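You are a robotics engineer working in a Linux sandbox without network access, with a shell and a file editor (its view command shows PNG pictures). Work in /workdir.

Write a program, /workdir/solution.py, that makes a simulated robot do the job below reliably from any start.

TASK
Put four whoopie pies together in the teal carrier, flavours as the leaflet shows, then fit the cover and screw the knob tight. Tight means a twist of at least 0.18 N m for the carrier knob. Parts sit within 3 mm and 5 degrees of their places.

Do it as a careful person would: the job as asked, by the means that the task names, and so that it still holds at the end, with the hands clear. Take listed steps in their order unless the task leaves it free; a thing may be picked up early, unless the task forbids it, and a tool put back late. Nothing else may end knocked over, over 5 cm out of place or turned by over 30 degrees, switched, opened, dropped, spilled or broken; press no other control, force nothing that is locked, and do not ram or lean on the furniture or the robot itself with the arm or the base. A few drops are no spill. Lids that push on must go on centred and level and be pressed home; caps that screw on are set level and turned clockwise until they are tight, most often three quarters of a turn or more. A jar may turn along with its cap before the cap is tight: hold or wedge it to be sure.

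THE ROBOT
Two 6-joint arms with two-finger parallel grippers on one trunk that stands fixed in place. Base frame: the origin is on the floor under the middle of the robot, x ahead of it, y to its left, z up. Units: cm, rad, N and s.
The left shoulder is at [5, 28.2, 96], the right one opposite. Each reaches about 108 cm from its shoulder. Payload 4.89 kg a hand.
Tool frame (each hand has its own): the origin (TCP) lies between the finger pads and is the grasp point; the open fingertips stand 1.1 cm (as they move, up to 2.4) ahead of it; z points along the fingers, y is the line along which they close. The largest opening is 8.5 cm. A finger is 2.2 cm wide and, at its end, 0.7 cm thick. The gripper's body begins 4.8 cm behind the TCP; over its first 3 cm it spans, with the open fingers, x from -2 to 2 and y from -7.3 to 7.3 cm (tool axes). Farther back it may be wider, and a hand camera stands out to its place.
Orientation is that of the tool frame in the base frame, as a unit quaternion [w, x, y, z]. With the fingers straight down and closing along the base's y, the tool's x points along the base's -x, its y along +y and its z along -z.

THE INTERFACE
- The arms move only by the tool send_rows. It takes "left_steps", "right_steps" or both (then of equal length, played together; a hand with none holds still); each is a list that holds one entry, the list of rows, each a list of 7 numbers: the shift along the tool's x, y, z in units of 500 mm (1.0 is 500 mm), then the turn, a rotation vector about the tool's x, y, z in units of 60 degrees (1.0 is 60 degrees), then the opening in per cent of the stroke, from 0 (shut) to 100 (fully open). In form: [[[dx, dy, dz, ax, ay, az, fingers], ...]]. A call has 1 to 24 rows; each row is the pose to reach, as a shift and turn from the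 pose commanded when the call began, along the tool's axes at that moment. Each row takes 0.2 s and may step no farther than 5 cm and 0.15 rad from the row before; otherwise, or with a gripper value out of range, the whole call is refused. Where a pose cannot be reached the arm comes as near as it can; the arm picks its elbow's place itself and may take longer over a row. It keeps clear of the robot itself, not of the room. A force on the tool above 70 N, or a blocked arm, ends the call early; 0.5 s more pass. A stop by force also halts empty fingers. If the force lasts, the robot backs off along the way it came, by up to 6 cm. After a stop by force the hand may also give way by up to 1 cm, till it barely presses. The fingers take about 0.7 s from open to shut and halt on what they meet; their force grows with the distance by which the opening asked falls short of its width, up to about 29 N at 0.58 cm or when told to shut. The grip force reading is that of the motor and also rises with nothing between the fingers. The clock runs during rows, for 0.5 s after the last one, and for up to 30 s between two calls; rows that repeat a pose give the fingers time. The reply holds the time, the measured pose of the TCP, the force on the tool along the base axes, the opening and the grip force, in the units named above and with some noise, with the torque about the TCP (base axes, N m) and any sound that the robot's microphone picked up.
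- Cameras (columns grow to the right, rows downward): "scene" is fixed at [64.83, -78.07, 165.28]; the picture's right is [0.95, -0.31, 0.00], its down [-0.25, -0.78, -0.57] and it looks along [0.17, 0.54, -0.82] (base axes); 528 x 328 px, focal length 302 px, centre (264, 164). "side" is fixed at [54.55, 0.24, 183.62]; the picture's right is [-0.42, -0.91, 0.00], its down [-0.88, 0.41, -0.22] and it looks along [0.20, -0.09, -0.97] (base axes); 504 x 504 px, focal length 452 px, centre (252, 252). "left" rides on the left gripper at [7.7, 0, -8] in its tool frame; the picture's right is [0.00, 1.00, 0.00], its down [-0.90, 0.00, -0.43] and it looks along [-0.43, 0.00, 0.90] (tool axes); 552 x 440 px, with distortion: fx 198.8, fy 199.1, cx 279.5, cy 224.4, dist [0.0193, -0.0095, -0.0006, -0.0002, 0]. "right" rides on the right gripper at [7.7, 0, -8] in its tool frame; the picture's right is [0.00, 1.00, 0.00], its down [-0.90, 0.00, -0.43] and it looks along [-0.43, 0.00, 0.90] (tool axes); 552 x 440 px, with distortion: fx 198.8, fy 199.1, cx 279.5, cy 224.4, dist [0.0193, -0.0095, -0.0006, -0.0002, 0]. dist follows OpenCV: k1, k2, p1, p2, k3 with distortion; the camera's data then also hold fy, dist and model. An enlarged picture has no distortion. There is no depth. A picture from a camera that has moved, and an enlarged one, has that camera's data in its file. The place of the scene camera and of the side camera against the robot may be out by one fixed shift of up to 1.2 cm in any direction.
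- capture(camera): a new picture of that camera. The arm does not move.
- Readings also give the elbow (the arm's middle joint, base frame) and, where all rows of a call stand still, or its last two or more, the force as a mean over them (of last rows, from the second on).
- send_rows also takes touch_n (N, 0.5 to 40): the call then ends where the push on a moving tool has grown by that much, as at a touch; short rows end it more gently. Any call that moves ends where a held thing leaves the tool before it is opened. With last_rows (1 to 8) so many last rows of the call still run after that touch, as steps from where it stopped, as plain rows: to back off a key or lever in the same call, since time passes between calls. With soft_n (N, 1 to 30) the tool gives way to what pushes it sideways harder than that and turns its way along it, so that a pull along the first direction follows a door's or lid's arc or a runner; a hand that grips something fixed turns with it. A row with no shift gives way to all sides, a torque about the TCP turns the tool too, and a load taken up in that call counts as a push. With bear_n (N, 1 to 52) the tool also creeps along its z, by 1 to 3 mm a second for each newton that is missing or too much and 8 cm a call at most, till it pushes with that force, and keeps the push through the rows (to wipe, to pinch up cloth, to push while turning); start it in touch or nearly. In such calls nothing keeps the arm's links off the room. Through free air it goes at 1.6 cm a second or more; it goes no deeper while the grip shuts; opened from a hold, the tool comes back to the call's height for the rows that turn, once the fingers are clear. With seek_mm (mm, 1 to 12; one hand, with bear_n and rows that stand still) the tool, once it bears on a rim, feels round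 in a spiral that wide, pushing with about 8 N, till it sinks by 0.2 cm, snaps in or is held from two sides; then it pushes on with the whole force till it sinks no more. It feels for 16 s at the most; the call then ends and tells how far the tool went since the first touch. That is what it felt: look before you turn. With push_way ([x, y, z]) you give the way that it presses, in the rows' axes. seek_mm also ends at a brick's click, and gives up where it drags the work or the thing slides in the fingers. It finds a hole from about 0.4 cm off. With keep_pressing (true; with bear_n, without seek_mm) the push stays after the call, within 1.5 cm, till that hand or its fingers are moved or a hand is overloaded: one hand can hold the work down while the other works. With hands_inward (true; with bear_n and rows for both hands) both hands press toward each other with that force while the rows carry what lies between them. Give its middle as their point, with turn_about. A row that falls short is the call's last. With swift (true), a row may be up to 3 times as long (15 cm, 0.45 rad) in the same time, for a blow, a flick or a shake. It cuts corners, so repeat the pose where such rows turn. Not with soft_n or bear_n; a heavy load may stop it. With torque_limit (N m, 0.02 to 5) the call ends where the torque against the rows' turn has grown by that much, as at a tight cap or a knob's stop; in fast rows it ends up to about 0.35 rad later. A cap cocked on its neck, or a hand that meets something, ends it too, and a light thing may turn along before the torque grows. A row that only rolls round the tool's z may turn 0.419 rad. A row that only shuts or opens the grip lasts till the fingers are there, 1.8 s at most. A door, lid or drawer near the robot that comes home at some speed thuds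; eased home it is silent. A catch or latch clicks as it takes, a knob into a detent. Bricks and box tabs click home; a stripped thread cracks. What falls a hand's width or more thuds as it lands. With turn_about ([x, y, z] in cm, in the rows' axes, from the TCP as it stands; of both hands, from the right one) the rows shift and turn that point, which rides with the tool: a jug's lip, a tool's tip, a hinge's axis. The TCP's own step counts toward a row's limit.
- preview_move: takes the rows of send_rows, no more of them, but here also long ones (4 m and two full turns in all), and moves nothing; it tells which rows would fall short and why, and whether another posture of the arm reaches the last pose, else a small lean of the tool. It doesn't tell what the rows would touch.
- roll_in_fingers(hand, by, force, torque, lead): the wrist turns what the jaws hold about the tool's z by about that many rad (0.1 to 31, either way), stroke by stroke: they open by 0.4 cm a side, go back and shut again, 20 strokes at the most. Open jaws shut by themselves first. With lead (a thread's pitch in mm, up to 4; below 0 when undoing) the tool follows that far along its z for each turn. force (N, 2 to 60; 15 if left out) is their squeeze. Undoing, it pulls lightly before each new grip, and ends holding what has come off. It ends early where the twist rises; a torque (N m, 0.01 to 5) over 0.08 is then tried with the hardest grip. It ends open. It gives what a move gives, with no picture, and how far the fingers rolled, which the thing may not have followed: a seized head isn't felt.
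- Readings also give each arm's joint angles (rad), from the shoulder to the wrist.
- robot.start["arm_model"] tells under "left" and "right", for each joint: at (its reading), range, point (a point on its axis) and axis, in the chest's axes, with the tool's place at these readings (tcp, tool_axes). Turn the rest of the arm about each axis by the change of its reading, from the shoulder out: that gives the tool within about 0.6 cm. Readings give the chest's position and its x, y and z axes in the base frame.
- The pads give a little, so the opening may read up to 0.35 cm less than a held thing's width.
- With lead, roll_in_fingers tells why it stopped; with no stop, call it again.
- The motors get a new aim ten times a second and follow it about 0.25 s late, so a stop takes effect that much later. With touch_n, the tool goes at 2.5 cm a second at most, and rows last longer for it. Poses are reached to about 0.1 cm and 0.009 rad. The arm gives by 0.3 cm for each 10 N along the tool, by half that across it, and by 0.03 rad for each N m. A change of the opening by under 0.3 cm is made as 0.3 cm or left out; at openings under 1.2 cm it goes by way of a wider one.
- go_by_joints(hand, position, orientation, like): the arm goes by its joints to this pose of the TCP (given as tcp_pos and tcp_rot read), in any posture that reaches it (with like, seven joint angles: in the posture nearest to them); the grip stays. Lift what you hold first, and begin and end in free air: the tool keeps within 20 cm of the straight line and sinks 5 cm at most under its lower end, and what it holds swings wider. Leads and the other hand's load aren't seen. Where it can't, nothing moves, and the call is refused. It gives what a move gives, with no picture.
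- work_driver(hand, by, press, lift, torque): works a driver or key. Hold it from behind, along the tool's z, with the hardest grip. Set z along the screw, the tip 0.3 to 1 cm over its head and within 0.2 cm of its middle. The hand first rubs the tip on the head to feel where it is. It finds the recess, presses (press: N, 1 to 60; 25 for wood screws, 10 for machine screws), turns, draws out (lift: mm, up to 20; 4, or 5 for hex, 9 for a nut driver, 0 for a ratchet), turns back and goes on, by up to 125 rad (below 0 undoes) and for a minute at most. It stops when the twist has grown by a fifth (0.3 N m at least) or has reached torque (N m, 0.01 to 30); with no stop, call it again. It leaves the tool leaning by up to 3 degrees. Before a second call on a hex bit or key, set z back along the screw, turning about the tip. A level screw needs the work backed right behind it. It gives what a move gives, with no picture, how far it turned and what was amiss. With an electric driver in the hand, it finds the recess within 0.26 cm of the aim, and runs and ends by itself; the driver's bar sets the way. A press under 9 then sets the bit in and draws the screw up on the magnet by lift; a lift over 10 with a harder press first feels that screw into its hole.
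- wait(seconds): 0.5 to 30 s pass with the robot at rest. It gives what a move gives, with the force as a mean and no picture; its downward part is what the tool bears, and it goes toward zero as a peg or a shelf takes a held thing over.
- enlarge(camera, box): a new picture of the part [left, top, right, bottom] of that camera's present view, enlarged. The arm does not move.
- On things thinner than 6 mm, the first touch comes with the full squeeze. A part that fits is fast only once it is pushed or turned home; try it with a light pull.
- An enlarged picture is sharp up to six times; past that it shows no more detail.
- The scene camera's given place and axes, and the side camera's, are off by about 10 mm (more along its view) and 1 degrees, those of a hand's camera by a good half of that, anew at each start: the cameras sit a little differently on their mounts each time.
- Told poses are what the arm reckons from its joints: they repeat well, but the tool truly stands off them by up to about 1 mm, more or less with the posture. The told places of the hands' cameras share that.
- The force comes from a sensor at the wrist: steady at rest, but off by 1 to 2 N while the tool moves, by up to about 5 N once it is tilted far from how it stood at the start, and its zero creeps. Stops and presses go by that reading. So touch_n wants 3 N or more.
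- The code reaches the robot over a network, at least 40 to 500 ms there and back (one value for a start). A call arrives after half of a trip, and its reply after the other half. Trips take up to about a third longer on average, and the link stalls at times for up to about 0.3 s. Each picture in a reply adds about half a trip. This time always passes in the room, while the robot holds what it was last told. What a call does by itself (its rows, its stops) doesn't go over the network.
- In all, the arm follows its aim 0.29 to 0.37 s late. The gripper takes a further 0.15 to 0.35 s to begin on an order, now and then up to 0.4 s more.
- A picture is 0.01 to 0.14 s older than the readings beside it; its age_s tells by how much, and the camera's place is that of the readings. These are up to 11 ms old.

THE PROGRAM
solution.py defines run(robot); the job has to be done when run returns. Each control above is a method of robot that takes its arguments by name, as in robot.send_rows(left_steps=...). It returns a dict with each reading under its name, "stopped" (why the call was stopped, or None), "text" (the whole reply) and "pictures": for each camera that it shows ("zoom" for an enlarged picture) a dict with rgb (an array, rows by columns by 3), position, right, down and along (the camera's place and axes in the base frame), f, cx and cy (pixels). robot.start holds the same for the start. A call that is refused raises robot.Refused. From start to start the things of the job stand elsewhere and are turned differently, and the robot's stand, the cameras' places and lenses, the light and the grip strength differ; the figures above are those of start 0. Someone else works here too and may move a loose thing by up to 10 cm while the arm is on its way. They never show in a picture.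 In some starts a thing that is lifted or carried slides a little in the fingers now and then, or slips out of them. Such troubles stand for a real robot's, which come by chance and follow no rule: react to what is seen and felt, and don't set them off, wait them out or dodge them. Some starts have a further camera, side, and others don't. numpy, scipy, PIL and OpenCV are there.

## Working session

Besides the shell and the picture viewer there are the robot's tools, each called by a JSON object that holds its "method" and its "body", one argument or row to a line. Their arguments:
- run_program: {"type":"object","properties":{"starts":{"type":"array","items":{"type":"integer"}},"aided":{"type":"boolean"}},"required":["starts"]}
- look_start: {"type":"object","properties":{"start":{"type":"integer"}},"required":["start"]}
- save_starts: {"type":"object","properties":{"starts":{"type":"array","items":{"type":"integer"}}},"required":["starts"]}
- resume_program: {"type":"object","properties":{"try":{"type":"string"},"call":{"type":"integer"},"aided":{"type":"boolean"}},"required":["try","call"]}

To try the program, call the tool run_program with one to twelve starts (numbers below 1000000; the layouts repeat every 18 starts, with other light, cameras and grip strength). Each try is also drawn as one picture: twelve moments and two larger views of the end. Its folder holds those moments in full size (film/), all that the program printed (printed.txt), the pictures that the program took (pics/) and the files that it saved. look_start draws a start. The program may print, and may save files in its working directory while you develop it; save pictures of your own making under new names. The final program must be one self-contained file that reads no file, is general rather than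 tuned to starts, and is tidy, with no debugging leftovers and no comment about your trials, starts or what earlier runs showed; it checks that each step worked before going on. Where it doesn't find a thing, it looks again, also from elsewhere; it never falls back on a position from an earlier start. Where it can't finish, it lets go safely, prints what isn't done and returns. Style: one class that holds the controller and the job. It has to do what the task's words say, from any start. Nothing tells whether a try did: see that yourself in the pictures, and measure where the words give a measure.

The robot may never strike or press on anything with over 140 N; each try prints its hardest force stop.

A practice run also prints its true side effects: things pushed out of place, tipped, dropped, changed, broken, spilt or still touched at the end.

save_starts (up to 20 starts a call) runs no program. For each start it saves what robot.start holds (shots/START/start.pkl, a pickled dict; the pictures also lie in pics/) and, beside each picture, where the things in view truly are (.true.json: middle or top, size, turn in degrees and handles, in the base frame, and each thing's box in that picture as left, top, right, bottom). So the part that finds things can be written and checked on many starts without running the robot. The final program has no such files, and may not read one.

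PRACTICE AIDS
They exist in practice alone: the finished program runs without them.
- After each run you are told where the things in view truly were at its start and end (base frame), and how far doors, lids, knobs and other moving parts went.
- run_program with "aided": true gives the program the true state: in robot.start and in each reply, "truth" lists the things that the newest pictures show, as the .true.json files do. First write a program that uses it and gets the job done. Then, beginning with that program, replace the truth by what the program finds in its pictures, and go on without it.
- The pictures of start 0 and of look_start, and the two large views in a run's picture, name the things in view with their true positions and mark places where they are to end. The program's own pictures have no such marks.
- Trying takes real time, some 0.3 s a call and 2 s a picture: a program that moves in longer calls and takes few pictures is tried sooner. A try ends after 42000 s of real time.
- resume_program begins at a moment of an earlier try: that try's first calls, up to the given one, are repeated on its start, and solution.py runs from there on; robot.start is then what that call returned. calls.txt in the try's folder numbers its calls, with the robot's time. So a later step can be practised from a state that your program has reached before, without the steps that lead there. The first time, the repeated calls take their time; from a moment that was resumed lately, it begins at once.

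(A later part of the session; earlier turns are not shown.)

```bash
cd /workdir && sed -n 800,1101p sol.py; cat dev.py; cat ed.py; cat lg.py; cat rp.py
```

```text
    def load_pos(self):
        tcp, rot = self.pose(self.held.hand)
        return tcp + rot @ self.held.offset

    def sight_part(self, hand, part, kind, half):
        """Look at a part from where the hand is. Returns the view if it is there and of that kind."""
        before = part.pos
        view = self.look(hand, part.pos + KINDS[kind].waist * UP, half)
        seen = [self.remember(fit, apart(fit.pos, before) < 1.8)
                for fit in self.scan(view, LAYERS + ('knob', 'cover'))]
        if not any(other is part for other in seen):
            self.forget(part)
            return None
        return view if part.kind == kind and apart(part.pos, before) < 1.0 else None

    def pick(self, hand, part, kind, lean):
        """Grip a part. False if it was not what or where it was thought to be, or was not got."""
        shape = KINDS[kind]
        rot = self.stance(hand, kind, part.pos, lean, part)
        self.gap[hand] = shape.wide
        above = at_height(part.pos, self.hover_height(kind) - (5.0 if kind == 'cover' else 0.0))
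        if not self.travel(hand, self.grip_point(kind, above, rot), rot):
            return False
        view = self.sight_part(hand, part, kind, 13.0)
        if view is None:
            return False
        self.blank_part(view, kind, part.pos)
        grid, seen, paper = self.paper_map(view, part.pos, 5.0)
        rot = self.stance(hand, kind, part.pos, lean, part, grid[seen & ~paper])
        if rot is None:
            return False
        standoff = (shape.height - shape.tips + 1.2) * UP
        tcp = self.grip_point(kind, part.pos, rot)
        if not (self.move(hand, at_height(tcp, self.pose(hand)[0][2]), rot)
                and self.lower(hand, tcp + standoff) and self.sight_part(hand, part, kind, 5.0)):
            return False
        tcp = self.grip_point(kind, part.pos, rot)
        self.move(hand, tcp + standoff, rot)
        if not self.lower(hand, tcp, step=0.25):
            touched = self.pose(hand)[0]
            if touched[2] > tcp[2] + 0.3:
                part.snags += [(*(touched + side * (shape.wide / 2 + 0.4) * rot[:, 1])[:2], 0.1,
                                touched[2] - fingertip(shape.wide)) for side in (1, -1)]
                return False
            self.move(hand, touched + 0.6 * UP)
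        self.set_gap(hand, shape.shut)
        if not self.gripping(hand):
            self.set_gap(hand, shape.wide)
            return False
        tcp, rot = self.pose(hand)
        self.forget(part)
        self.held = Record(hand=hand, kind=kind, colour=part.colour, lean=lean, source=part.pos,
                           offset=rot.T @ (part.pos - tcp) * (1, 0, 1))
        return True

    def sight_load(self, view):
        """Measure where the held part sits in the fingers, and blank it in the view."""
        held = self.held
        guess = self.load_pos()
        fit = self.trace(view, held.kind, guess, fixed=True)
        slid = self.trace(view, held.kind, guess, spans=(1.0, 0.5, 0.25))
        if slid and abs(slid.pos[2] - guess[2]) > 0.3 and slid.quality > (fit.quality + 0.1 if fit else 0.7):
            fit = slid
        if fit and fit.colour == held.colour:
            tcp, rot = self.pose(held.hand)
            held.offset = rot.T @ (fit.pos - tcp) * (1, 0, 1)
        self.blank_part(view, held.kind, self.load_pos())

    def carry_over(self, pos, height):
        """Bring the held part over a place, with its underside at that height."""
        held = self.held
        rot = self.stance(held.hand, held.kind, pos, held.lean)
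        if rot is None:
            return False
        tcp = at_height(pos, height) - rot @ held.offset
        return self.rise(held.hand, tcp[2]) and self.move(held.hand, tcp, rot)

    def shift_load(self, pos, **guard):
        """Move the held part to a place without turning it."""
        hand = self.held.hand
        tcp = self.pose(hand)[0] + pos - self.load_pos()
        return self.lower(hand, tcp, **guard) if guard else self.move(hand, tcp)

    def release(self):
        """Let go of the held part where it is, and draw the hand up."""
        held, pos = self.held, self.load_pos()
        self.held = None
        self.set_gap(held.hand, KINDS[held.kind].wide)
        self.rise(held.hand, max(CLEAR + 2.6, pos[2] + KINDS[held.kind].height + 6.0))
        return Record(kind=held.kind, colour=held.colour, pos=pos, sure=True, snags=[])

    def put_down(self, pos):
        """Set the held part down on a free spot, where it counts as loose again."""
        start = self.load_pos()
        path = np.linspace(start, pos, 12)
        reach = COVER_RADIUS + 4.0 if self.held.kind == 'cover' else 12.0
        tops = [row[3] for row in self.obstacles(pos) if apart(path, [*row[:2], 0]).min() < row[2] + reach]
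        if (self.carry_over(pos, max(tops + [start[2] - 1.0, pos[2] + 2.0]) + 1.0)
                and self.shift_load(pos + 0.8 * UP, step=0.5)):
            self.shift_load(pos + 0.03 * UP, step=0.15)
        if self.held and np.linalg.norm(self.load_pos() - pos) < 1.0:
            self.loose.append(self.release())

    def find_relay_spot(self, part, kind):
        """A bare spot on the tray that both hands reach."""
        middle = self.relay_spot
        if middle is None:
            middle = np.mean([other.pos for other in self.loose if other.colour in CAKES] + [part.pos], 0)
            middle = middle + 8.0 * heading(-135.0)
        self.go_near('left', at_height(middle, 22.0), facing(0))
        view = self.look('left', at_height(middle, TRAY), 20.0)
        grid, _, paper = self.paper_map(view, middle, 20.0)
        room = cv2.distanceTransform(np.uint8(paper), cv2.DIST_L2, 5) / 4
        cost = apart(grid, self.shoulder('right')) - 6.0 * np.minimum(room, 4.8)
        for spot in grid[room > 3.3][np.argsort(cost[room > 3.3])][::15]:
            if all(apart(spot, other.pos) > 6.5 for other in self.loose) and all(
                    self.lean_for(hand, part, kind, spot) is not None for hand in SIDES):
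                return spot
        return None

    def relay(self, part, kind):
        """Have the left hand bring a part within the right hand's reach. False if it cannot."""
        if self.lean_for('left', part, kind, part.pos) is None:
            return False
        self.relay_spot = spot = self.find_relay_spot(part, kind)
        lean = None if spot is None else self.lean_for('left', part, kind, part.pos, spot)
        if lean is None:
            return False
        if self.pick('left', part, kind, lean):
            self.put_down(spot)
        return True

    def choose(self, kind, colour):
        """The loose part to use next; the table is searched again if none is known."""
        for attempt in range(4):
            parts = [part for part in self.loose if part.colour == colour and (
                part.kind == kind or colour in CAKES and not part.sure and attempt > 0)]
            if parts:
                return min(parts, key=lambda part: (part.kind != kind, not self.on_carrier(part.pos),
                                                    apart(part.pos, self.shoulder('right'))))
            if attempt < 3:
                self.survey(attempt)
        raise RuntimeError(f'no {colour} {kind} can be found')

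    def recover(self):
        """After a step that went wrong: empty hands, held high, and a new look if a part fell."""
        if self.held:
            self.put_down(self.held.source)
        if self.held:
            raise RuntimeError(f'the {self.held.kind} cannot be put back')
        for hand in SIDES:
            self.rise(hand)
        if self.dropped:
            self.dropped = False
            self.survey(0)

    def fetch(self, kind, colour, goal):
        """End with a part of this kind in the right hand, held so that it can be set on goal()."""
        for _ in range(10):
            part = self.choose(kind, colour)
            needed = self.lean_for('right', part, kind, goal())
            if needed is None:
                raise RuntimeError(f'the place of the {kind} is out of reach')
            lean = self.lean_for('right', part, kind, part.pos, goal())
            far = (lean is None or lean > max(needed, 8)) and not self.on_carrier(part.pos)
            if not (far and self.relay(part, kind)):
                if lean is None:
                    self.forget(part)
                elif self.pick('right', part, kind, lean):
                    return
            self.recover()
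        raise RuntimeError(f'the {colour} {kind} cannot be picked up')

    def line_up(self, goal, standoff):
        """Bring the held part over goal(), standoff cm above it, steering by the hand's camera."""
        kind = self.held.kind
        for _ in range(3):
            if not self.carry_over(goal(), self.hover_height(kind)):
                return False
            for height in (goal()[2] + standoff, None):
                view = self.look('right', self.carrier, 12.0)
                self.sight_load(view)
                if self.track_carrier(view) is None:
                    if not self.carry_over(goal(), self.hover_height(kind)):
                        return False
                    self.refind_carrier()
                    break
                if not self.shift_load(at_height(goal(), self.load_pos()[2])):
                    break
                if height is None:
                    return True
                if not self.shift_load(at_height(goal(), height), step=0.5):
                    break
            if not self.held:
                return False
        return False

    # --------------------------------------------------------------- the job

    def add_layer(self, index):
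        """Put the next layer on one pie, and count it only if it is seen to sit right."""
        stack = self.stacks[index]
        kind = LAYERS[len(stack)]
        colour = PIES[index][2 if kind == 'filling' else 1]

        def goal():
            return self.next_seat(index)

        self.fetch(kind, colour, goal)
        if self.line_up(goal, 1.0):
            self.shift_load(goal() + 0.03 * UP, step=0.15)
        if not self.held or np.linalg.norm(self.load_pos() - goal()) > 0.8:
            self.recover()
            self.inspect()
            return
        stack.append(Record(kind=kind, colour=colour, level=goal()[2], offset=np.zeros(3)))
        self.release()
        self.inspect([index], self.look('right', self.carrier + DECK * UP, 12.0))

    def build_pies(self):
        """All bottoms, then all fillings, then all tops, with a check of each finished layer."""
        for _ in range(30):
            index = min(range(len(PIES)), key=lambda index: len(self.stacks[index]))
            if len(self.stacks[index]) < len(LAYERS):
                self.add_layer(index)
            layers = {len(stack) for stack in self.stacks}
            if len(layers) == 1 and self.inspect() and layers == {len(LAYERS)}:
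                return
        raise RuntimeError('the layers do not stay in their places')

    def fit_cover(self):
        def goal():
            return self.carrier + PLATE * UP

        for _ in range(4):
            self.fetch('cover', 'teal', goal)
            if self.line_up(goal, STUD_TOP - COVER_WALL):
                self.shift_load(goal() - 0.3 * UP, step=0.25, force=6.0)
            if not self.held or abs(self.load_pos()[2] - PLATE) > 0.4:
                self.recover()
                continue
            part = self.release()
            view = self.view_carrier()
            rim = self.track_carrier(view)
            hub = self.trace(view, 'cover', goal())
            if rim and hub and np.linalg.norm(hub.pos - rim.pos - PLATE * UP) < 0.5:
                self.covered = True
                return
            self.loose.append(part)
        raise RuntimeError('the cover does not go home')

    def fit_knob(self):
        def goal():
            return self.carrier + KNOB_LOOSE * UP

        for _ in range(4):
            self.fetch('knob', 'white', goal)
            if self.line_up(goal, 1.2):
                self.shift_load(goal() - 0.3 * UP, step=0.15, force=4.0)
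            if self.held and np.linalg.norm(self.load_pos() - goal()) < 0.8:
                self.send('right', [np.zeros(6)] * 5, bear_n=6.0)
                if self.load_pos()[2] > KNOB_LOOSE + 0.25:
                    self.send('right', [np.zeros(6)] * 5, bear_n=8.0, seek_mm=4)
                if self.load_pos()[2] < KNOB_LOOSE + 0.25:
                    return self.tighten()
            self.recover()
        raise RuntimeError('the knob does not find its stud')

    def tighten(self):
        """Run the knob down its thread until it resists with the twist wanted."""
        start = self.pose('right')[0][2]
        self.held = None
        for _ in range(4):
            self.state.update(self.robot.roll_in_fingers(
                hand='right', by=31.0, force=25.0, torque=TWIST, lead=THREAD_PITCH_MM))
            if 'twist' in (self.state['stopped'] or ''):
                self.tight = start - self.pose('right')[0][2] > 0.3
                break
        self.set_gap('right', KINDS['knob'].wide)
        self.rise('right', 20.0)
        if not self.tight:
            raise RuntimeError('the knob does not run down tight')

    def run(self):
        try:
            self.get_bearings()
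            self.build_pies()
            self.fit_cover()
            self.fit_knob()
            print('Done: four pies are in the carrier, the cover is on and the knob is tight.')
        except (RuntimeError, self.robot.Refused) as trouble:
            missing = sum(len(LAYERS) - len(stack) for stack in self.stacks)
            print(f'Stopped: {trouble}. Not done: {missing} of the 12 pie layers'
                  + ('' if self.covered else ', the cover') + ', the knob.')
            if self.held:
                self.put_down(self.held.source)
        for hand in SIDES:
            self.park(hand)


def run(robot):
    WhoopiePieJob(robot).run()


# ======== development harness (not part of the final program) ========
import pickle as _pk, time as _time, traceback as _tb, functools as _ft
_LOG = open('log.txt', 'w')
def _r(v):
    if isinstance(v, np.ndarray): return str(np.round(v, 2).tolist()) if v.size < 8 else ('yaw%.0f lean%.0f' % (np.degrees(np.arctan2(-v[0, 1], v[1, 1])), np.degrees(np.arcsin(-v[2, 0]))) if v.shape == (3, 3) else '..')
    if isinstance(v, (float, np.floating)): return '%.2f' % v
    if isinstance(v, Record):
        if hasattr(v, 'tone'): return 'view%d' % v.n
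        return '<' + ' '.join(_r(x) if k in ('kind', 'colour', 'pos') else k[0] + '=' + _r(x) for k, x in vars(v).items() if k in ('kind', 'colour', 'pos', 'quality', 'share', 'sure', 'offset', 'lean')) + '>'
    if isinstance(v, (list, tuple)): return '[' + ', '.join(_r(x) for x in v[:14]) + ']'
    return '' if callable(v) else str(v)
def _log(*a): print(*[_r(x) for x in a], file=_LOG, flush=True)
class _Tape:
    def __init__(s, robot): s.r = robot; s.start = robot.start; s.Refused = robot.Refused; s.tape = [('start', {}, {**robot.start, 'pictures': {c: {**p, 'rgb': '000_%s.png' % c} for c, p in robot.start['pictures'].items()}})]; s.n = 0; s.pics = 0
    def __getattr__(s, name):
        def call(**kw):
            r = getattr(s.r, name)(**kw); s.n += 1; k = dict(r)
            if r.get('pictures'):
                s.pics += 1
                k['pictures'] = {c: {**p, 'rgb': s.pics} for c, p in r['pictures'].items()}
            k.pop('truth', None); s.tape.append((name, {a: (len(b[0]) if 'steps' in a else b) for a, b in kw.items()}, k))
            if r.get('stopped') or r.get('heard') or name == 'roll_in_fingers' or 'bear_n' in kw:
                h = 'left' if 'left_steps' in kw else 'right'
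                _log('      ! call', s.n, 't', r.get('time_s'), (r.get('stopped') or '')[:90], r.get('heard') or '', r.get(h + '_tcp_pos'), 'gap', r.get(h + '_finger_gap'), r.get(h + '_grip_force'), 'F', r.get(h + '_ft_force'), 'T', r.get(h + '_torque'), r.get('fingers rolled', ''))
            return r
        return call
_depth = [0]
def _wrap(name, before=False):
    f = getattr(WhoopiePieJob, name)
    def g(s, *a, **k):
        pad = ' ' * _depth[0]
        if before: _log(pad + name, *(a if name != 'inspect' else a[:1]), 't', s.state['time_s'])
        _depth[0] += 1
        try: r = f(s, *a, **k)
        finally: _depth[0] -= 1
        extra = []
        if name == 'sight_load' and s.held: extra = [s.held.offset, s.state['right_finger_gap'], s.state['right_grip_force']]
        if name == 'sight_carrier' and r: extra = ['d', r.pos - s.carrier]
        if name == 'pick' and s.held: extra = [s.held.offset, s.state[a[0] + '_finger_gap'], s.state[a[0] + '_grip_force'], s.pose(a[0])[1]]
        if name == 'set_gap': extra = [s.state[a[0] + '_finger_gap'], s.state[a[0] + '_grip_force']]
        if name == 'set_gap' and (a[1] > 4.7 or s.gripping(a[0])): return r
        if name == 'adjust': extra = [s.mount[a[0]][:3], np.degrees(s.mount[a[0]][3:]), s.table[a[0]]]; a = ()
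        if name == 'find_wells': extra = [s.carrier_yaw]; a = ()
        if name == 'measure_layer': a = (a[0], a[2])
        if name in ('get_bearings', 'survey'): extra = ['\n   '.join(_r(p) for p in s.loose), s.paper, s.carrier]
        if name in ('pick', 'put_down'): a = ()
        if not before or r is not None or extra: _log(pad + name + ' ->', *(() if before else a), '=', r, *extra)
        return r
    setattr(WhoopiePieJob, name, g)
for _n in ('get_bearings', 'survey', 'inspect', 'add_layer', 'fit_cover', 'fit_knob', 'pick', 'put_down', 'recover', 'refind_carrier', 'tighten', 'flip'):
    if hasattr(WhoopiePieJob, _n): _wrap(_n, True)
for _n in ('adjust', 'find_wells', 'sight_part', 'sight_load', 'sight_carrier', 'measure_layer', 'find_relay_spot', 'release', 'set_gap'): _wrap(_n)
_move = WhoopiePieJob.move
def _move2(s, hand, pos, rot=None, *a, **k):
    n = s.robot.n; r = _move(s, hand, pos, rot, *a, **k)
    if not r or s.robot.n - n > 2: _log('      ~ move', hand, pos, rot, r, 'calls', s.robot.n - n, 'off', s.pose(hand)[0] - pos, s.pose(hand)[1], sys._getframe(1).f_code.co_name)
    return r
WhoopiePieJob.move = _move2
_look = WhoopiePieJob.look
def _look2(s, *a, **k):
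    import copy
    snap = copy.deepcopy({k2: x for k2, x in vars(s).items() if k2 != 'robot'}); snap['state'] = {k2: x for k2, x in snap['state'].items() if k2 not in ('pictures', 'truth', 'text')}
    v = _look(s, *a, **k); v.n = s.robot.pics; _SNAPS[v.n] = (snap, a, s.robot.n, sys._getframe(1).f_code.co_name)
    if v.n > _MAXPICS: raise KeyboardInterrupt('too many pictures')
    return v
import sys
_SNAPS = {}; _MAXPICS = 190
WhoopiePieJob.look = _look2
def _score(tape, job):
    T = {}
    for cam in ('scene', 'side'):
        try:
            for t in tape.r.capture(camera=cam).get('truth') or []: T[t['name'], tuple(t['centre'])] = t
        except Exception: pass
    T = list(T.values()); car = [t for t in T if t['name'] == 'pie carrier']
    if not car: return
    c = np.array(car[0]['centre']); yaw = (car[0]['yaw'] + 45) % 90 - 45
    _log('TRUTH carrier', c, yaw, 'mine', job.carrier, job.carrier_yaw)
    for t in sorted(T, key=lambda t: t['centre'][2]):
        if any(w in t['name'] for w in ('cap', 'filling', 'knob', 'cover')) and 'tray' not in t['name']:
            p = np.array(t['centre']); ws = [c + 6 * heading(yaw + b) for b, _, _ in PIES] + [c]; i = int(np.argmin([apart(p, w) for w in ws]))
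            _log('TRUTH', t['name'][:14], 'well', i, (p - ws[i])[:2], 'foot', t['foot_top_z'][0], 'tilt', t['tilt'])
def run(robot):
    tape = _Tape(robot); t0 = _time.time(); job = WhoopiePieJob(tape)
    try: job.run()
    except BaseException: _log(_tb.format_exc()); print('CRASH', _tb.format_exc()[-300:])
    _log('END t', job.state['time_s'], 'calls', tape.n, 'pics', tape.pics, 'real', _time.time() - t0)
    _pk.dump(_SNAPS, open('snaps.pkl', 'wb'))
    if getattr(robot, 'replay', False) is not True:
        _pk.dump(tape.tape, open('tape.pkl', 'wb'))
        if robot.start.get('truth'): _score(tape, job)
s=open('/workdir/sol.py').read()
def rep(a,b,n=1):
    global s
    assert s.count(a)==n,(s.count(a),a)
    s=s.replace(a,b)
def between(a,b,new):
    global s
    i=s.index(a); j=s.index(b,i)
    s=s[:i]+new+s[j:]
def save(): open('/workdir/sol.py','w').write(s)
import sys,re
# lg.py RUN [t0] [t1]: compact log
A=[a for a in sys.argv if a[0]!="-"]; sys.argv=A+["-t"]*("-t" in sys.argv); sys.argv,F=A,sys.argv
run=sys.argv[1]; t0=float(sys.argv[2]) if len(sys.argv)>2 else 0; t1=float(sys.argv[3]) if len(sys.argv)>3 else 1e9
t=0; out=[]
for l in open(f'/workdir/runs/{run}/log.txt'):
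    m=re.search(r' t (\d+\.\d+)',l)
    if m: t=float(m.group(1))
    if l.startswith("TRUTH") and "-t" not in F: continue
    if not t0<=t<=t1 or 'sight_carrier' in l and 'None' not in l and not re.search(r'd \[.*(0\.[2-9]|[1-9]\.)\d*,',l): continue
    l=l.rstrip()
    for a,b in (('sight_part -> ','sp '),('sight_load -> ','sl '),('measure_layer -> ','ml '),('s=True','S'),('s=False','U'),('chocolate','choc'),('red velvet','red'),('strawberry','straw'),('filling','fil'),('bottom','bot'),('view','v'),(' = None [',' ['),('right','R'),('left','L'),(', ',','),('.00',''),(',0.0]',']'),('inspect -> = ','=> '),('release -> = ','rel '),('pick -> = ','=> ')): l=l.replace(a,b)
    if re.match(r'\s*(sp|sl|ml|=>|rel) ',l) and out and len(out[-1])<330: out[-1]+=' | '+l.strip()
    else: out.append(l)
print('\n'.join(out))
"""replay helpers"""
import pickle, cv2, numpy as np, os, sys, copy, functools, importlib
sys.path.insert(0,'/workdir')
@functools.lru_cache(3)
def tape(run): return run,pickle.load(open(f'/workdir/runs/{run}/tape.pkl','rb'))
@functools.lru_cache(3)
def snaps(run): return pickle.load(open(f'/workdir/runs/{run}/snaps.pkl','rb'))
def unpack(run,r):
    r=dict(r)
    if r.get('pictures'): r['pictures']={c:{**p,'rgb':cv2.imread(f'/workdir/runs/{run}/pics/'+p['rgb'] if isinstance(p['rgb'],str) else zooms(run)[p['rgb']-1])[...,::-1].copy()} for c,p in r['pictures'].items()}
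    return r
class Fake:
    replay=True
    class Refused(Exception): pass
    def __init__(s,T,i=0): s.run,s.T=T; s.i=i; s.start=unpack(s.run,s.T[0][2])
    def __getattr__(s,name):
        def call(**kw):
            s.i+=1; assert s.T[s.i][0]==name,(s.i,name,s.T[s.i][0]); return unpack(s.run,s.T[s.i][2])
        return call
@functools.lru_cache(9)
def zooms(run):
    import glob
    return sorted(glob.glob(f'/workdir/runs/{run}/pics/*_zoom.png'),key=lambda f:int(os.path.basename(f).split('_')[0]))
def crop(im,v,g,half=5,size=400):
    import sol
    c=sol.project(v,np.array(g,float)).astype(int); r=int(half*v.f/np.linalg.norm(v.pos-g))
    im=cv2.copyMakeBorder(im,900,900,900,900,0)[c[1]+900-r:c[1]+900+r,c[0]+900-r:c[0]+900+r]
    im=cv2.resize(im,(size,size),interpolation=cv2.INTER_CUBIC); cv2.putText(im,str(v.n),(3,14),0,.5,(0,255,255),1)
    return im
class One:
    def __init__(s,run,n):
        import json
        f=zooms(run)[n-1][:-4]; s.p={k:np.array(v) if isinstance(v,list) else v for k,v in json.load(open(f+'.json')).items()}
        s.p['rgb']=cv2.imread(f+'.png')[...,::-1].copy()
    def enlarge(s,**k): return {'pictures':{'zoom':s.p}}
def at(run,n):
    """job (current sol.py) and view number n of a run"""
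    import sol
    snap,a,call,who=snaps(run)[n]
    job=sol.WhoopiePieJob.__new__(sol.WhoopiePieJob); vars(job).update(copy.deepcopy(snap)); job.robot=One(run,n)
    v=job.look(*a); v.n=n; v.who=who
    return job,v
def show(job,v,fits=(),extra=(),gain=True):
    import sol
    im=v.rgb[...,::-1]; im=np.clip((im/np.percentile(im,99))**.7*255,0,255).astype(np.uint8).copy()
    im[(v.free<.5)&(cv2.dilate(v.free,np.ones((3,3)))>.5)]=(255,0,255)
    for f in fits:
        if f is None: continue
        for prof in sol.KINDS[f.kind].outlines[:1] if not hasattr(f,'profile') else [f.profile]:
            e=job.edges(v,prof,f.pos,.2)
            if e is None: continue
            res=sol.apart(sol.unproject(v,e.pixels,f.pos[2]+e.rings[:,1]),f.pos)-e.rings[:,0]
            for p,r in zip(e.pixels,res): cv2.circle(im,tuple(np.round(p).astype(int)),1,(0,255,0) if abs(r)<.1 else (0,0,255),-1)
        p=sol.project(v,f.pos+[0,0,sol.KINDS[f.kind].waist]).astype(int)
        cv2.putText(im,'%s %.2f z%.1f'%(f.kind[:3],getattr(f,'quality',0),f.pos[2]),(p[0]-40,p[1]),0,.4,(0,255,255),1)
    for P in extra:
        for p in sol.project(v,np.atleast_2d(P)): cv2.circle(im,tuple(np.round(p).astype(int)),1,(255,255,0),-1)
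    cv2.putText(im,str(v.n),(3,14),0,.5,(0,255,255),1)
    return im
def sheet(ims,cols=3,out='/workdir/v/a.png',sc=1):
    ims=[cv2.resize(i,None,fx=sc,fy=sc,interpolation=cv2.INTER_AREA) for i in ims] if sc!=1 else ims
    H=max(i.shape[0] for i in ims); W=max(i.shape[1] for i in ims)
    o=np.zeros((H*((len(ims)+cols-1)//cols),W*cols,3),np.uint8)
    for j,i in enumerate(ims): o[j//cols*H:j//cols*H+i.shape[0],j%cols*W:j%cols*W+i.shape[1]]=i
    cv2.imwrite(out,o)
if __name__=='__main__':
    run=sys.argv[1]; src=open(f'/workdir/runs/{run}/solution.py').read().split('# ======== development')[0]+open('/workdir/dev.py').read()
    os.makedirs('/tmp/rp',exist_ok=True); os.chdir('/tmp/rp'); g={'__name__':'x'}; exec(src,g)
    if len(sys.argv)>2: g['_MAXPICS']=int(sys.argv[2])
    g['run'](Fake(tape(run))); os.system(f'cp snaps.pkl /workdir/runs/{run}/; cp log.txt /workdir/runs/{run}/log2.txt')
```

```bash
cd /workdir && ls runs; python lg.py 014_start15 | cut -c1-330 | sed -n 30,110p
```

```text
002_start16
003_start11
004_start11
005_start0
006_start11
007_start14
008_start12
009_start12
010_start12
011_start1
011_start10
011_start13
011_start15
011_start3
011_start5
011_start7
011_start9
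012_start9
013_start10
013_start14
013_start3
013_start9
014_start10
014_start14
014_start15
014_start2
014_start3
014_start9
015_start2
015_start4
015_start5
015_start6
015_start7
015_start8
016_start2
016_start4
016_start6
016_start7
016_start8
 find_relay_spot -> <choc U bot [79.73,23.33,0.4]> bot = [73.45,5.65,0.4]
 pick L <choc U bot [79.73,23.33,0.4]> bot 0 t 245.90 | sp L <choc S bot [79.69,23.41,0.4]> bot 13 = v43 | sp L <choc S bot [79.67,23.39,0.4]> bot 5 = v44 | => True [-0.07,-0.0,3.11] 4.76 3.60 yaw0 lean-0
 put_down [73.45,5.65,0.4] t 262.50 | rel <bot choc [73.4,5.61,0.41] S>
 recover t 278.90
 pick R <bot choc [73.4,5.61,0.41] S> bot 0 t 278.90 | sp R <bot choc [73.5,5.58,0.4] S> bot 13 = v45 | sp R <bot choc [73.61,5.61,0.4] S> bot 5 = v46 | => True [-0.04,-0.0,3.22] 4.76 4.30 yaw0 lean0 | sl v47 [-0.12,0.0,3.22] 4.73 3.70 | sl v48 [-0.07,0.0,3.22] 4.73 3.50 | rel <bot choc [83.76,-9.19,1.42] S>
 inspect [3] t 325.70 | ml v49 3 = [0.01,-0.04] | => True
inspect t 325.70 | ml v50 0 = [-0.1,-0.0] | ml v50 1 = [-0.18,0.06] | ml v50 2 = [-0.15,0.04] | ml v50 3 = [0.0,-0.05] | ml v51 1 = [-0.24,0.11] | ml v52 1 = [-0.19,-0.01] | => True
add_layer 0 t 336.10
 pick R <white U fil [80.58,-31.04,0.4]> fil 0 t 336.10 | sp R <white S fil [80.74,-30.87,0.4]> fil 13 = v53 | sp R <white S fil [80.8,-30.73,0.4]> fil 5 = v54 | => True [0.01,-0.0,2.53] 4.29 2.60 yaw45 lean0 | sl v55 [-0.09,0.0,2.53] 4.29 2.90 | sl v56 [-0.04,0.0,2.53] 4.29 2.60 | rel <fil white [83.68,-17.49,3.23] S>
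 inspect [0] t 375.20 | ml v57 0 = [-0.07,0.1] | => True
add_layer 1 t 375.20
 pick R <straw U fil [72.14,-31.03,0.4]> fil 8 t 375.20 | sp R <straw S fil [72.28,-31.17,0.4]> fil 13 = v58 | sp R <straw S fil [72.45,-31.2,0.4]> fil 5 = v59 | => True [0.1,0.0,2.6] 4.32 4 yaw-20 lean8 | sl v60 [0.0,-0.0,2.61] 4.29 3.50 | sl v61 [0.08,0.0,2.6] 4.29 3.80 | rel <fil straw [91.92,-9.1,3.23] S>
 inspect [1] t 413.20 | ml v62 1 = [-0.35,-0.0] | ml v63 1 = [-0.42,0.07] | ml v64 1 = [-0.34,-0.11] | ml v65 1 = [-0.37,0.02] | => False
add_layer 1 t 425.20
 pick R <fil straw [91.64,-9.21,3.2] U> fil 8 t 425.20 | sp R <fil straw [91.77,-9.13,3.2] S> fil 13 = v66 | sp R <fil straw [91.84,-9.05,3.2] S> fil 5 = v67 | => True [0.13,-0.0,2.48] 4.24 2.90 yaw15 lean8 | sl v68 [0.09,0.0,2.49] 4.24 3.20 | sl v69 [0.1,0.0,2.49] 4.24 3.60 | rel <fil straw [91.92,-9.11,3.29] S>
 inspect [1] t 459.90 | ml v70 1 = [-0.28,-0.03] | ml v71 1 = [-0.36,0.05] | ml v72 1 = [-0.27,-0.11] | ml v73 1 = [-0.32,0.02] | => False
add_layer 1 t 471.90
 pick R <fil straw [91.71,-9.22,3.2] U> fil 8 t 471.90 | sp R <fil straw [91.84,-9.14,3.2] S> fil 13 = v74 | sp R <fil straw [91.92,-9.05,3.2] S> fil 5 = v75 | => True [0.09,0.0,2.6] 4.29 3.90 yaw15 lean8 | sl v76 [0.06,0.0,2.6] 4.29 4 | sl v77 [0.08,-0.0,2.6] 4.29 4.40 | rel <fil straw [91.93,-9.05,3.26] S>
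 inspect [1] t 506.80 | ml v78 1 = [-0.29,0.03] | ml v79 1 = [-0.35,0.09] | ml v80 1 = [-0.27,-0.07] | ml v81 1 = [-0.32,0.07] | => False
add_layer 1 t 518.80
 pick R <fil straw [91.71,-9.17,3.2] U> fil 8 t 518.80 | sp R <fil straw [91.03,-9.24,4.31] S> fil 13 = v82 | sp R <fil straw [91.89,-9.01,3.2] S> fil 5 = v83 | => True [0.09,-0.0,2.52] 4.32 4.10 yaw25 lean8 | sl v84 [0.01,-0.0,2.53] 4.32 4 | sl v85 [0.09,0.0,2.52] 4.32 4.40 | rel <fil straw [91.95,-9.12,3.24] S>
 inspect [1] t 553.70 | ml v86 1 = [-0.24,-0.04] | ml v87 1 = [-0.31,0.04] | ml v88 1 = [-0.24,-0.14] | ml v89 1 = [-0.27,0.0] | => False
add_layer 1 t 565.60
 pick R <fil straw [91.76,-9.24,3.2] U> fil 8 t 565.60 | sp R <fil straw [91.87,-9.17,3.2] S> fil 13 = v90 | sp R <fil straw [91.98,-9.12,3.2] S> fil 5 = v91 | => True [0.11,0.0,2.57] 4.32 4 yaw10 lean8 | sl v92 [0.07,-0.0,2.57] 4.32 4.40 | sl v93 [0.08,0.0,2.57] 4.32 3.70 | rel <fil straw [91.91,-9.05,3.26] S>
 inspect [1] t 600 | ml v94 1 = [-0.32,0.03] | ml v95 1 = [-0.4,0.11] | ml v96 1 = [-0.31,-0.07] | ml v97 1 = [-0.35,0.07] | => False
add_layer 1 t 611.90
 pick R <fil straw [91.68,-9.19,3.2] U> fil 8 t 611.90 | sp R <fil straw [91.77,-9.09,3.2] S> fil 13 = v98 | sp R <fil straw [91.86,-9.05,3.2] S> fil 5 = v99 | => True [0.11,0.0,2.54] 4.32 3.80 yaw15 lean8 | sl v100 [0.08,0.0,2.54] 4.29 3.30 | sl v101 [0.1,0.0,2.54] 4.29 3.20 | rel <fil straw [91.98,-9.13,3.23] S>
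 inspect [1] t 646.10 | ml v102 1 = [-0.24,-0.04] | ml v103 1 = [-0.3,0.04] | ml v104 1 = [-0.24,-0.14] | ml v105 1 = [-0.27,-0.01] | => False
add_layer 1 t 658.10
 pick R <fil straw [91.76,-9.24,3.2] U> fil 8 t 658.10 | sp R <fil straw [91.85,-9.17,3.2] S> fil 13 = v106 | sp R <fil straw [91.96,-9.12,3.2] S> fil 5 = v107 | => True [0.11,0.0,2.52] 4.29 4.30 yaw10 lean8 | sl v108 [0.05,-0.0,2.53] 4.29 3.60 | sl v109 [0.06,-0.0,2.53] 4.29 3.60 | rel <fil straw [92.02,-9.17,3.22] S>
 inspect [1] t 692.50 | ml v110 1 = [-0.26,-0.05] | ml v111 1 = [-0.32,0.03] | ml v112 1 = [-0.25,-0.14] | ml v113 1 = [-0.29,-0.01] | => False
add_layer 1 t 704.50
 pick R <fil straw [91.74,-9.25,3.2] U> fil 8 t 704.50 | sp R <fil straw [91.84,-9.15,3.2] S> fil 13 = v114 | sp R <fil straw [91.94,-9.1,3.2] S> fil 5 = v115 | => True [0.07,0.0,2.5] 4.29 2.60 yaw15 lean8 | sl v116 [-0.06,-0.0,2.52] 4.29 3 | sl v117 [-0.02,-0.0,2.51] 4.29 2.70 | rel <fil straw [91.89,-9.03,3.24] S>
 inspect [1] t 739.10 | ml v118 1 = [-0.37,0.04] | ml v119 1 = [-0.46,0.12] | ml v120 1 = [-0.37,-0.08] | ml v121 1 = [-0.4,0.08] | => False
add_layer 1 t 751.10
 pick R <fil straw [91.62,-9.18,3.2] U> fil 8 t 751.10 | sp R <fil straw [91.72,-9.07,3.2] S> fil 13 = v122 | sp R <fil straw [91.83,-9.01,3.2] S> fil 5 = v123 | => True [0.16,-0.0,2.53] 4.29 4.40 yaw15 lean8 | sl v124 [0.05,-0.0,2.55] 4.29 3.50 | sl v125 [0.12,-0.0,2.54] 4.29 3.90 | rel <fil straw [91.96,-9.07,3.25] S>
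 inspect [1] t 785.70 | ml v126 1 = [-0.3,0.03] | ml v127 1 = [-0.38,0.09] | ml v128 1 = [-0.3,-0.1] | ml v129 1 = [-0.32,0.05] | => False
add_layer 1 t 797.90
 pick R <fil straw [91.68,-9.2,3.2] U> fil 8 t 797.90 | sp R <fil straw [91.8,-9.11,3.2] S> fil 13 = v130 | sp R <fil straw [91.92,-9.06,3.2] S> fil 5 = v131 | => True [0.12,-0.0,2.59] 4.32 3.80 yaw15 lean8 | sl v132 [0.12,-0.0,2.59] 4.32 4.20 | sl v133 [0.17,-0.0,2.58] 4.32 4.10 | rel <fil straw [91.97,-9.12,3.28] S>
 inspect [1] t 833.60 | ml v134 1 = [-0.21,-0.0] | ml v135 1 = [-0.29,0.08] | ml v136 1 = [-0.21,-0.11] | ml v137 1 = [-0.24,0.04] | => False
add_layer 1 t 845.60
 pick R <fil straw [91.8,-9.19,3.2] U> fil 8 t 845.60 | sp R <fil straw [91.87,-9.12,3.2] S> fil 13 = v138 | sp R <fil straw [92.02,-9.08,3.2] S> fil 5 = v139 | => True [0.07,-0.0,2.55] 4.32 3.80 yaw10 lean8 | sl v140 [0.06,-0.0,2.55] 4.32 3.60 | sl v141 [0.09,-0.0,2.55] 4.32 3.40 | rel <fil straw [91.94,-9.08,3.21] S>
 inspect [1] t 880.20 | ml v142 1 = [-0.28,0.0] | ml v143 1 = [-0.35,0.08] | ml v144 1 = [-0.29,-0.12] | ml v145 1 = [-0.31,0.05] | => False
add_layer 1 t 892.20
 pick R <fil straw [91.72,-9.21,3.2] U> fil 8 t 892.20 | sp R <fil straw [91.02,-9.31,4.4] S> fil 13 = v146 | sp R <fil straw [91.87,-9.03,3.2] S> fil 5 = v147 | => True [0.08,-0.0,2.56] 4.32 3.50 yaw25 lean8 | sl v148 [0.01,-0.0,2.57] 4.29 3.50 | sl v149 [-0.04,-0.0,2.58] 4.29 3.30 | rel <fil straw [91.91,-9.09,3.25] S>
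 inspect [1] t 926.50 | ml v150 1 = [-0.35,-0.02] | ml v151 1 = [-0.42,0.07] | ml v152 1 = [-0.37,-0.14] | ml v153 1 = [-0.36,0.03] | => False
add_layer 1 t 938.50
 pick R <fil straw [91.65,-9.23,3.2] U> fil 8 t 938.50 | sp R <fil straw [91.73,-9.15,3.2] S> fil 13 = v154 | sp R <fil straw [91.86,-9.08,3.2] S> fil 5 = v155 | => True [0.08,-0.0,2.52] 4.29 2.90 yaw15 lean8 | sl v156 [-0.05,-0.0,2.54] 4.29 2.70 | sl v157 [0.01,0.0,2.53] 4.29 3.20 | rel <fil straw [91.92,-9.05,3.2] S>
 inspect [1] t 974.60 | ml v158 1 = [-0.35,0.03] | ml v159 1 = [-0.44,0.13] | ml v160 1 = [-0.37,-0.09] | ml v161 1 = [-0.36,0.06] | => False
add_layer 1 t 986.70
 pick R <fil straw [91.65,-9.16,3.2] U> fil 8 t 986.70 | sp R <fil straw [91.75,-9.09,3.2] S> fil 13 = v162 | sp R <fil straw [91.86,-9.05,3.2] S> fil 5 = v163 | => True [0.1,-0.0,2.53] 4.29 3.80 yaw15 lean8 | sl v164 [0.06,0.0,2.53] 4.29 3.90 | sl v165 [0.07,-0.0,2.53] 4.29 3.90 | rel <fil straw [91.91,-9.07,3.22] S>
 inspect [1] t 1021.10 | ml v166 1 = [-0.35,-0.01] | ml v167 1 = [-0.44,0.09] | ml v168 1 = [-0.36,-0.12] | ml v169 1 = [-0.36,0.03] | => False
add_layer 1 t 1033.30
 pick R <fil straw [91.62,-9.21,3.2] U> fil 8 t 1033.30 | sp R <fil straw [91.76,-9.11,3.2] S> fil 13 = v170 | sp R <fil straw [91.89,-9.05,3.2] S> fil 5 = v171 | => True [0.14,-0.0,2.56] 4.32 3.70 yaw15 lean8 | sl v172 [0.11,-0.0,2.57] 4.32 4.20 | sl v173 [0.15,0.0,2.56] 4.32 3.60 | rel <fil straw [91.95,-9.08,3.25] S>
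 inspect [1] t 1069.40 | ml v174 1 = [-0.26,-0.0] | ml v175 1 = [-0.34,0.1] | ml v176 1 = [-0.27,-0.11] | ml v177 1 = [-0.28,0.05] | => False
add_layer 1 t 1082.90
 pick R <fil straw [91.74,-9.2,3.2] U> fil 8 t 1082.90 | sp R <fil straw [91.86,-9.11,3.2] S> fil 13 = v178 | sp R <fil straw [91.92,-9.08,3.2] S> fil 5 = v179 | => True [0.09,0.0,2.55] 4.32 3.90 yaw10 lean8 | sl v180 [0.06,-0.0,2.55] 4.32 3.80 | sl v181 [0.03,-0.0,2.56] 4.32 3.90 | rel <fil straw [91.91,-9.1,3.31] S>
 inspect [1] t 1117.40 | ml v182 1 = [-0.35,-0.01] | ml v183 1 = [-0.45,0.1] | ml v184 1 = [-0.36,-0.11] | ml v185 1 = [-0.34,0.04] | => False
add_layer 1 t 1129.40
 pick R <fil straw [91.63,-9.19,3.2] U> fil 8 t 1129.40 | sp R <fil straw [91.76,-9.1,3.2] S> fil 13 = v186 | sp R <fil straw [91.85,-9.05,3.2] S> fil 5 = v187 | => True [0.12,-0.0,2.52] 4.32 3.90 yaw15 lean8 | sl v188 [0.11,-0.0,2.53] 4.32 4 | sl v189 [0.11,0.0,2.53] 4.32 3.80 | rel <fil straw [91.89,-9.14,3.22] S>
 inspect [1] t 1163.80 | ml v190 1 = [-0.3,-0.05]
Traceback (most recent call last):
  File "solution.py",line 1188,in run
    try: job.run()
         ~~~~~~~^^
  File "solution.py",line 1086,in run
    self.build_pies()
    ~~~~~~~~~~~~~~~^^
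  File "solution.py",line 1024,in build_pies
    self.add_layer(index)
    ~~~~~~~~~~~~~~^^^^^^^
  File "solution.py",line 1137,in g
    try: r = f(s,*a,**k)
             ~^^^^^^^^^^^^
  File "solution.py",line 1017,in add_layer
    self.inspect([index],self.look('R',self.carrier + DECK * UP,12.0))
    ~~~~~~~~~~~~^^^^^^^^^^^^^^^^^^^^^^^^^^^^^^^^^^^^^^^^^^^^^^^^^^^^^^^^^^^^^
  File "solution.py",line 1137,in g
    try: r = f(s,*a,**k)
             ~^^^^^^^^^^^^
  File "solution.py",line 709,in inspect
```

```bash
cd /workdir && cat lib.py; cat e0.py; cat e10.py
```

```text
import numpy as np, cv2, pickle, re
from scipy.spatial.transform import Rotation as Rot
DOWN = np.diag([-1., 1., -1.])
def quat(q): return Rot.from_quat([q[1], q[2], q[3], q[0]]).as_matrix()
def ori(yaw=0., tilt=0.):
    """yaw about the vertical (deg), then lean of the fingers away from the camera side (deg)"""
    return Rot.from_euler('z', yaw, degrees=True).as_matrix() @ Rot.from_euler('y', -tilt, degrees=True).as_matrix() @ DOWN
class X:
    def __init__(s, robot):
        s.r = robot; s.last = robot.start; s.cmd = {}; s.gap = {}; s.n = 0; s.log = []
        for h in ('left', 'right'):
            s.cmd[h] = s.pose(h); s.gap[h] = s.last[h + '_finger_gap']
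        s.truth = robot.start.get('truth')
    def pose(s, h): return np.array(s.last[h + '_tcp_pos']), quat(s.last[h + '_tcp_rot'])
    def took(s, r):
        s.last = {**s.last, **r}
        if r.get('truth'): s.truth = r['truth']
        return r
    def move(s, h, p=None, R=None, gap=None, step=4.0, hold=0, **kw):
        p0, R0 = s.cmd[h]
        p = p0 if p is None else np.array(p, float); R = R0 if R is None else R
        if gap is not None: s.gap[h] = gap
        w = Rot.from_matrix(R0.T @ R).as_rotvec()
        n = int(max(1, np.ceil(np.linalg.norm(p - p0) / step), np.ceil(np.linalg.norm(w) / 0.14)))
        poses = [(p0 + (p - p0) * k / n, R0 @ Rot.from_rotvec(w * k / n).as_matrix()) for k in range(1, n + 1)] + [(p, R)] * hold
        while poses:
            part, poses = poses[:24], poses[24:]
            a, A = s.cmd[h]
            rows = [[*map(float, A.T @ (q - a) / 50), *map(float, Rot.from_matrix(A.T @ Q).as_rotvec() / (np.pi / 3)), float(min(100, s.gap[h] / 8.5 * 100))] for q, Q in part]
            r = s.took(s.r.send_rows(**{h + '_steps': [rows]}, **kw))
            s.cmd[h] = part[-1]
            if r['stopped']:
                print('STOPPED', r['stopped']); s.cmd[h] = s.pose(h); break
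        return r
    def show(s, h, tag=''):
        l = s.last; p, R = s.pose(h)
        print(tag, 't', l['time_s'], 'p', p, 'err', (p - s.cmd[h][0]).round(2), np.degrees(Rot.from_matrix(R @ s.cmd[h][1].T).as_rotvec()).round(2), 'gap', l[h + '_finger_gap'], 'cmd', round(s.gap[h], 2), 'gf', l[h + '_grip_force'], 'F', l[h + '_ft_force'], 'T', l[h + '_torque'])
    def pic(s, cam, name, box=None):
        r = s.took(s.r.enlarge(camera=cam, box=box) if box else s.r.capture(camera=cam))
        p = r['pictures']['zoom' if box else cam]
        cv2.imwrite(name + '.png', p['rgb'][..., ::-1])
        pickle.dump({'pic': p, 'last': {k: v for k, v in s.last.items() if k not in ('pictures',)}, 'truth': s.truth}, open(name + '.pkl', 'wb'))
        return p
    def things(s, name):
        T = s.truth['things'] if isinstance(s.truth, dict) and 'things' in s.truth else s.truth
        return [t for t in T if name in t['name']]
CAM = np.array([7.7, 0, -8.])
def aim(x, h, name, target, half):
    """enlarge about the world point, half width in cm"""
    p, R = x.pose(h); c = p + R @ CAM
    ax = R @ np.array([[0, 1, 0], [-.903, 0, -.43], [-.43, 0, .903]]).T
    q = ax.T @ (np.array(target) - c); u = 279.5 + 199 * q[0] / q[2]; v = 224.4 + 199 * q[1] / q[2]
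    w = max(46, 199 * half / q[2]); hh = w * 440 / 552
    u = np.clip(u, w, 552 - w); v = np.clip(v, hh, 440 - hh)
    return x.pic(h, name, [int(u - w), int(v - hh), int(u + w), int(v + hh)])
def tip(g): return np.interp(g, [3.2, 4.4, 5, 6.4, 8.5], [2.35, 2.2, 2.1, 1.79, 1.1])
def near(x, name, p):
    return min(x.things(name), key=lambda t: np.linalg.norm(np.array(t['centre'][:len(p)]) - p))
def st(x, h, tag=''):
    l = x.last; print(tag, 't', l['time_s'], l[h + '_tcp_pos'], 'gap', l[h + '_finger_gap'], 'gf', l[h + '_grip_force'], 'F', l[h + '_ft_force'], 'T', l[h + '_torque'])
def carry(x, h, name, src, dst, yaw, up, opn, shut, zc, foot):
    x.move(h, [src[0], src[1], 86], ori(0), gap=opn); x.move(h, [src[0], src[1], 81]); x.took(x.r.capture(camera=h))
    t = near(x, name, src[:2]); c = np.array(t['centre']); z = t['foot_top_z'][0] + up + tip(shut + .1)
    x.move(h, [c[0], c[1], 81]); x.move(h, [c[0], c[1], z], step=1.5); x.move(h, gap=shut, hold=2)
    x.move(h, [c[0], c[1], zc], step=2)
    x.move(h, [dst[0], dst[1], zc], ori(yaw), step=3)
    zz = foot + up + tip(shut + .1)
    x.move(h, [dst[0], dst[1], zz + 0.6], step=2)
    t = near(x, name, dst[:2]); held = np.array(t['centre']) - x.pose(h)[0]
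    x.move(h, [dst[0], dst[1], zz + 0.03], step=0.2, hold=2); st(x, h, name)
    x.move(h, gap=opn, hold=1); x.move(h, [dst[0], dst[1], 86])
    t = near(x, name, dst[:2]); print('   held', held.round(2), 'err', (np.array(t['centre'][:2]) - dst[:2]).round(2), t['foot_top_z'], t['tilt'])
def run(robot):
    import pickle
    x = X(robot); rot = int(robot.start['right_tcp_pos'][0] * 100) % 4; out = []
    def rd(h, t, r): return (round(r['time_s'] - t, 1), r[h + '_finger_gap'], r[h + '_grip_force'], r[h + '_ft_force'][2], bool(r['stopped']))
    def go(h, rows):
        t = x.last['time_s']
        r = x.took(robot.send_rows(**{h + '_steps': [[[0, 0, z / 50, 0, 0, 0, g / .085] for z, g in rows]]}))
        return rd(h, t, r)
    def wait(h, s=0.5):
        t = x.last['time_s']; return rd(h, t, x.took(robot.wait(seconds=s)))
    for h, name, wide, shut, z, home, yaw in (('right', ' filling', 5.8, 4.15, 76.9, [72, -38, 97], 60), ('left', 'cake cap', 6.4, 4.5, 77.5, [74, 20, 97], 0)):
        x.move(h, home, ori(0), gap=wide); x.took(robot.capture(camera=h))
        P = [t for t in x.things(name) if (t['tilt'] > 90 or h == 'right') and 'tray' not in t['name']][:4]
        for j, t in enumerate(P):
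            st = 'AEFH'[(j + rot) % 4]
            for zz in (86, 81):
                x.move(h, [*t['centre'][:2], zz], ori(yaw)); x.took(robot.capture(camera=h)); t = near(x, t['name'], t['centre'][:2])
            x.move(h, [*t['centre'][:2], 81]); x.move(h, [*t['centre'][:2], z], step=1, hold=1)
            O = []
            for k in range(45):
                if st == 'A': o = [go(h, [(0, shut)] * 3)]
                if st == 'E': o = [go(h, [(-.2, shut)]), wait(h)]
                if st == 'F': o = [go(h, [(-.1, shut), (-.2, shut), (-.3, shut), (-.2, shut)])]
                if st == 'H': o = [go(h, [(-.1 - .1 * (i % 2), g) for i, g in enumerate(np.linspace(wide, shut, 11)[1:])])]
                o.append(wait(h))
                if o[0][-1]: o.append(go(h, [(0, shut)]))
                x.cmd[h] = x.pose(h); x.move(h, [*t['centre'][:2], z], ori(yaw), gap=wide, hold=2); O.append(o)
                if len(O) > 8 and np.median([q[-1][2] for q in O[-4:]]) < np.median([q[-1][2] for q in O[:3]]) - 1.8: break
            out.append((h, t['name'], st, O)); x.move(h, [*t['centre'][:2], 86])
        x.move(h, [62, home[1] * 40 / abs(home[1]), 97], ori(0))
    pickle.dump(out, open('out.pkl', 'wb'))
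```

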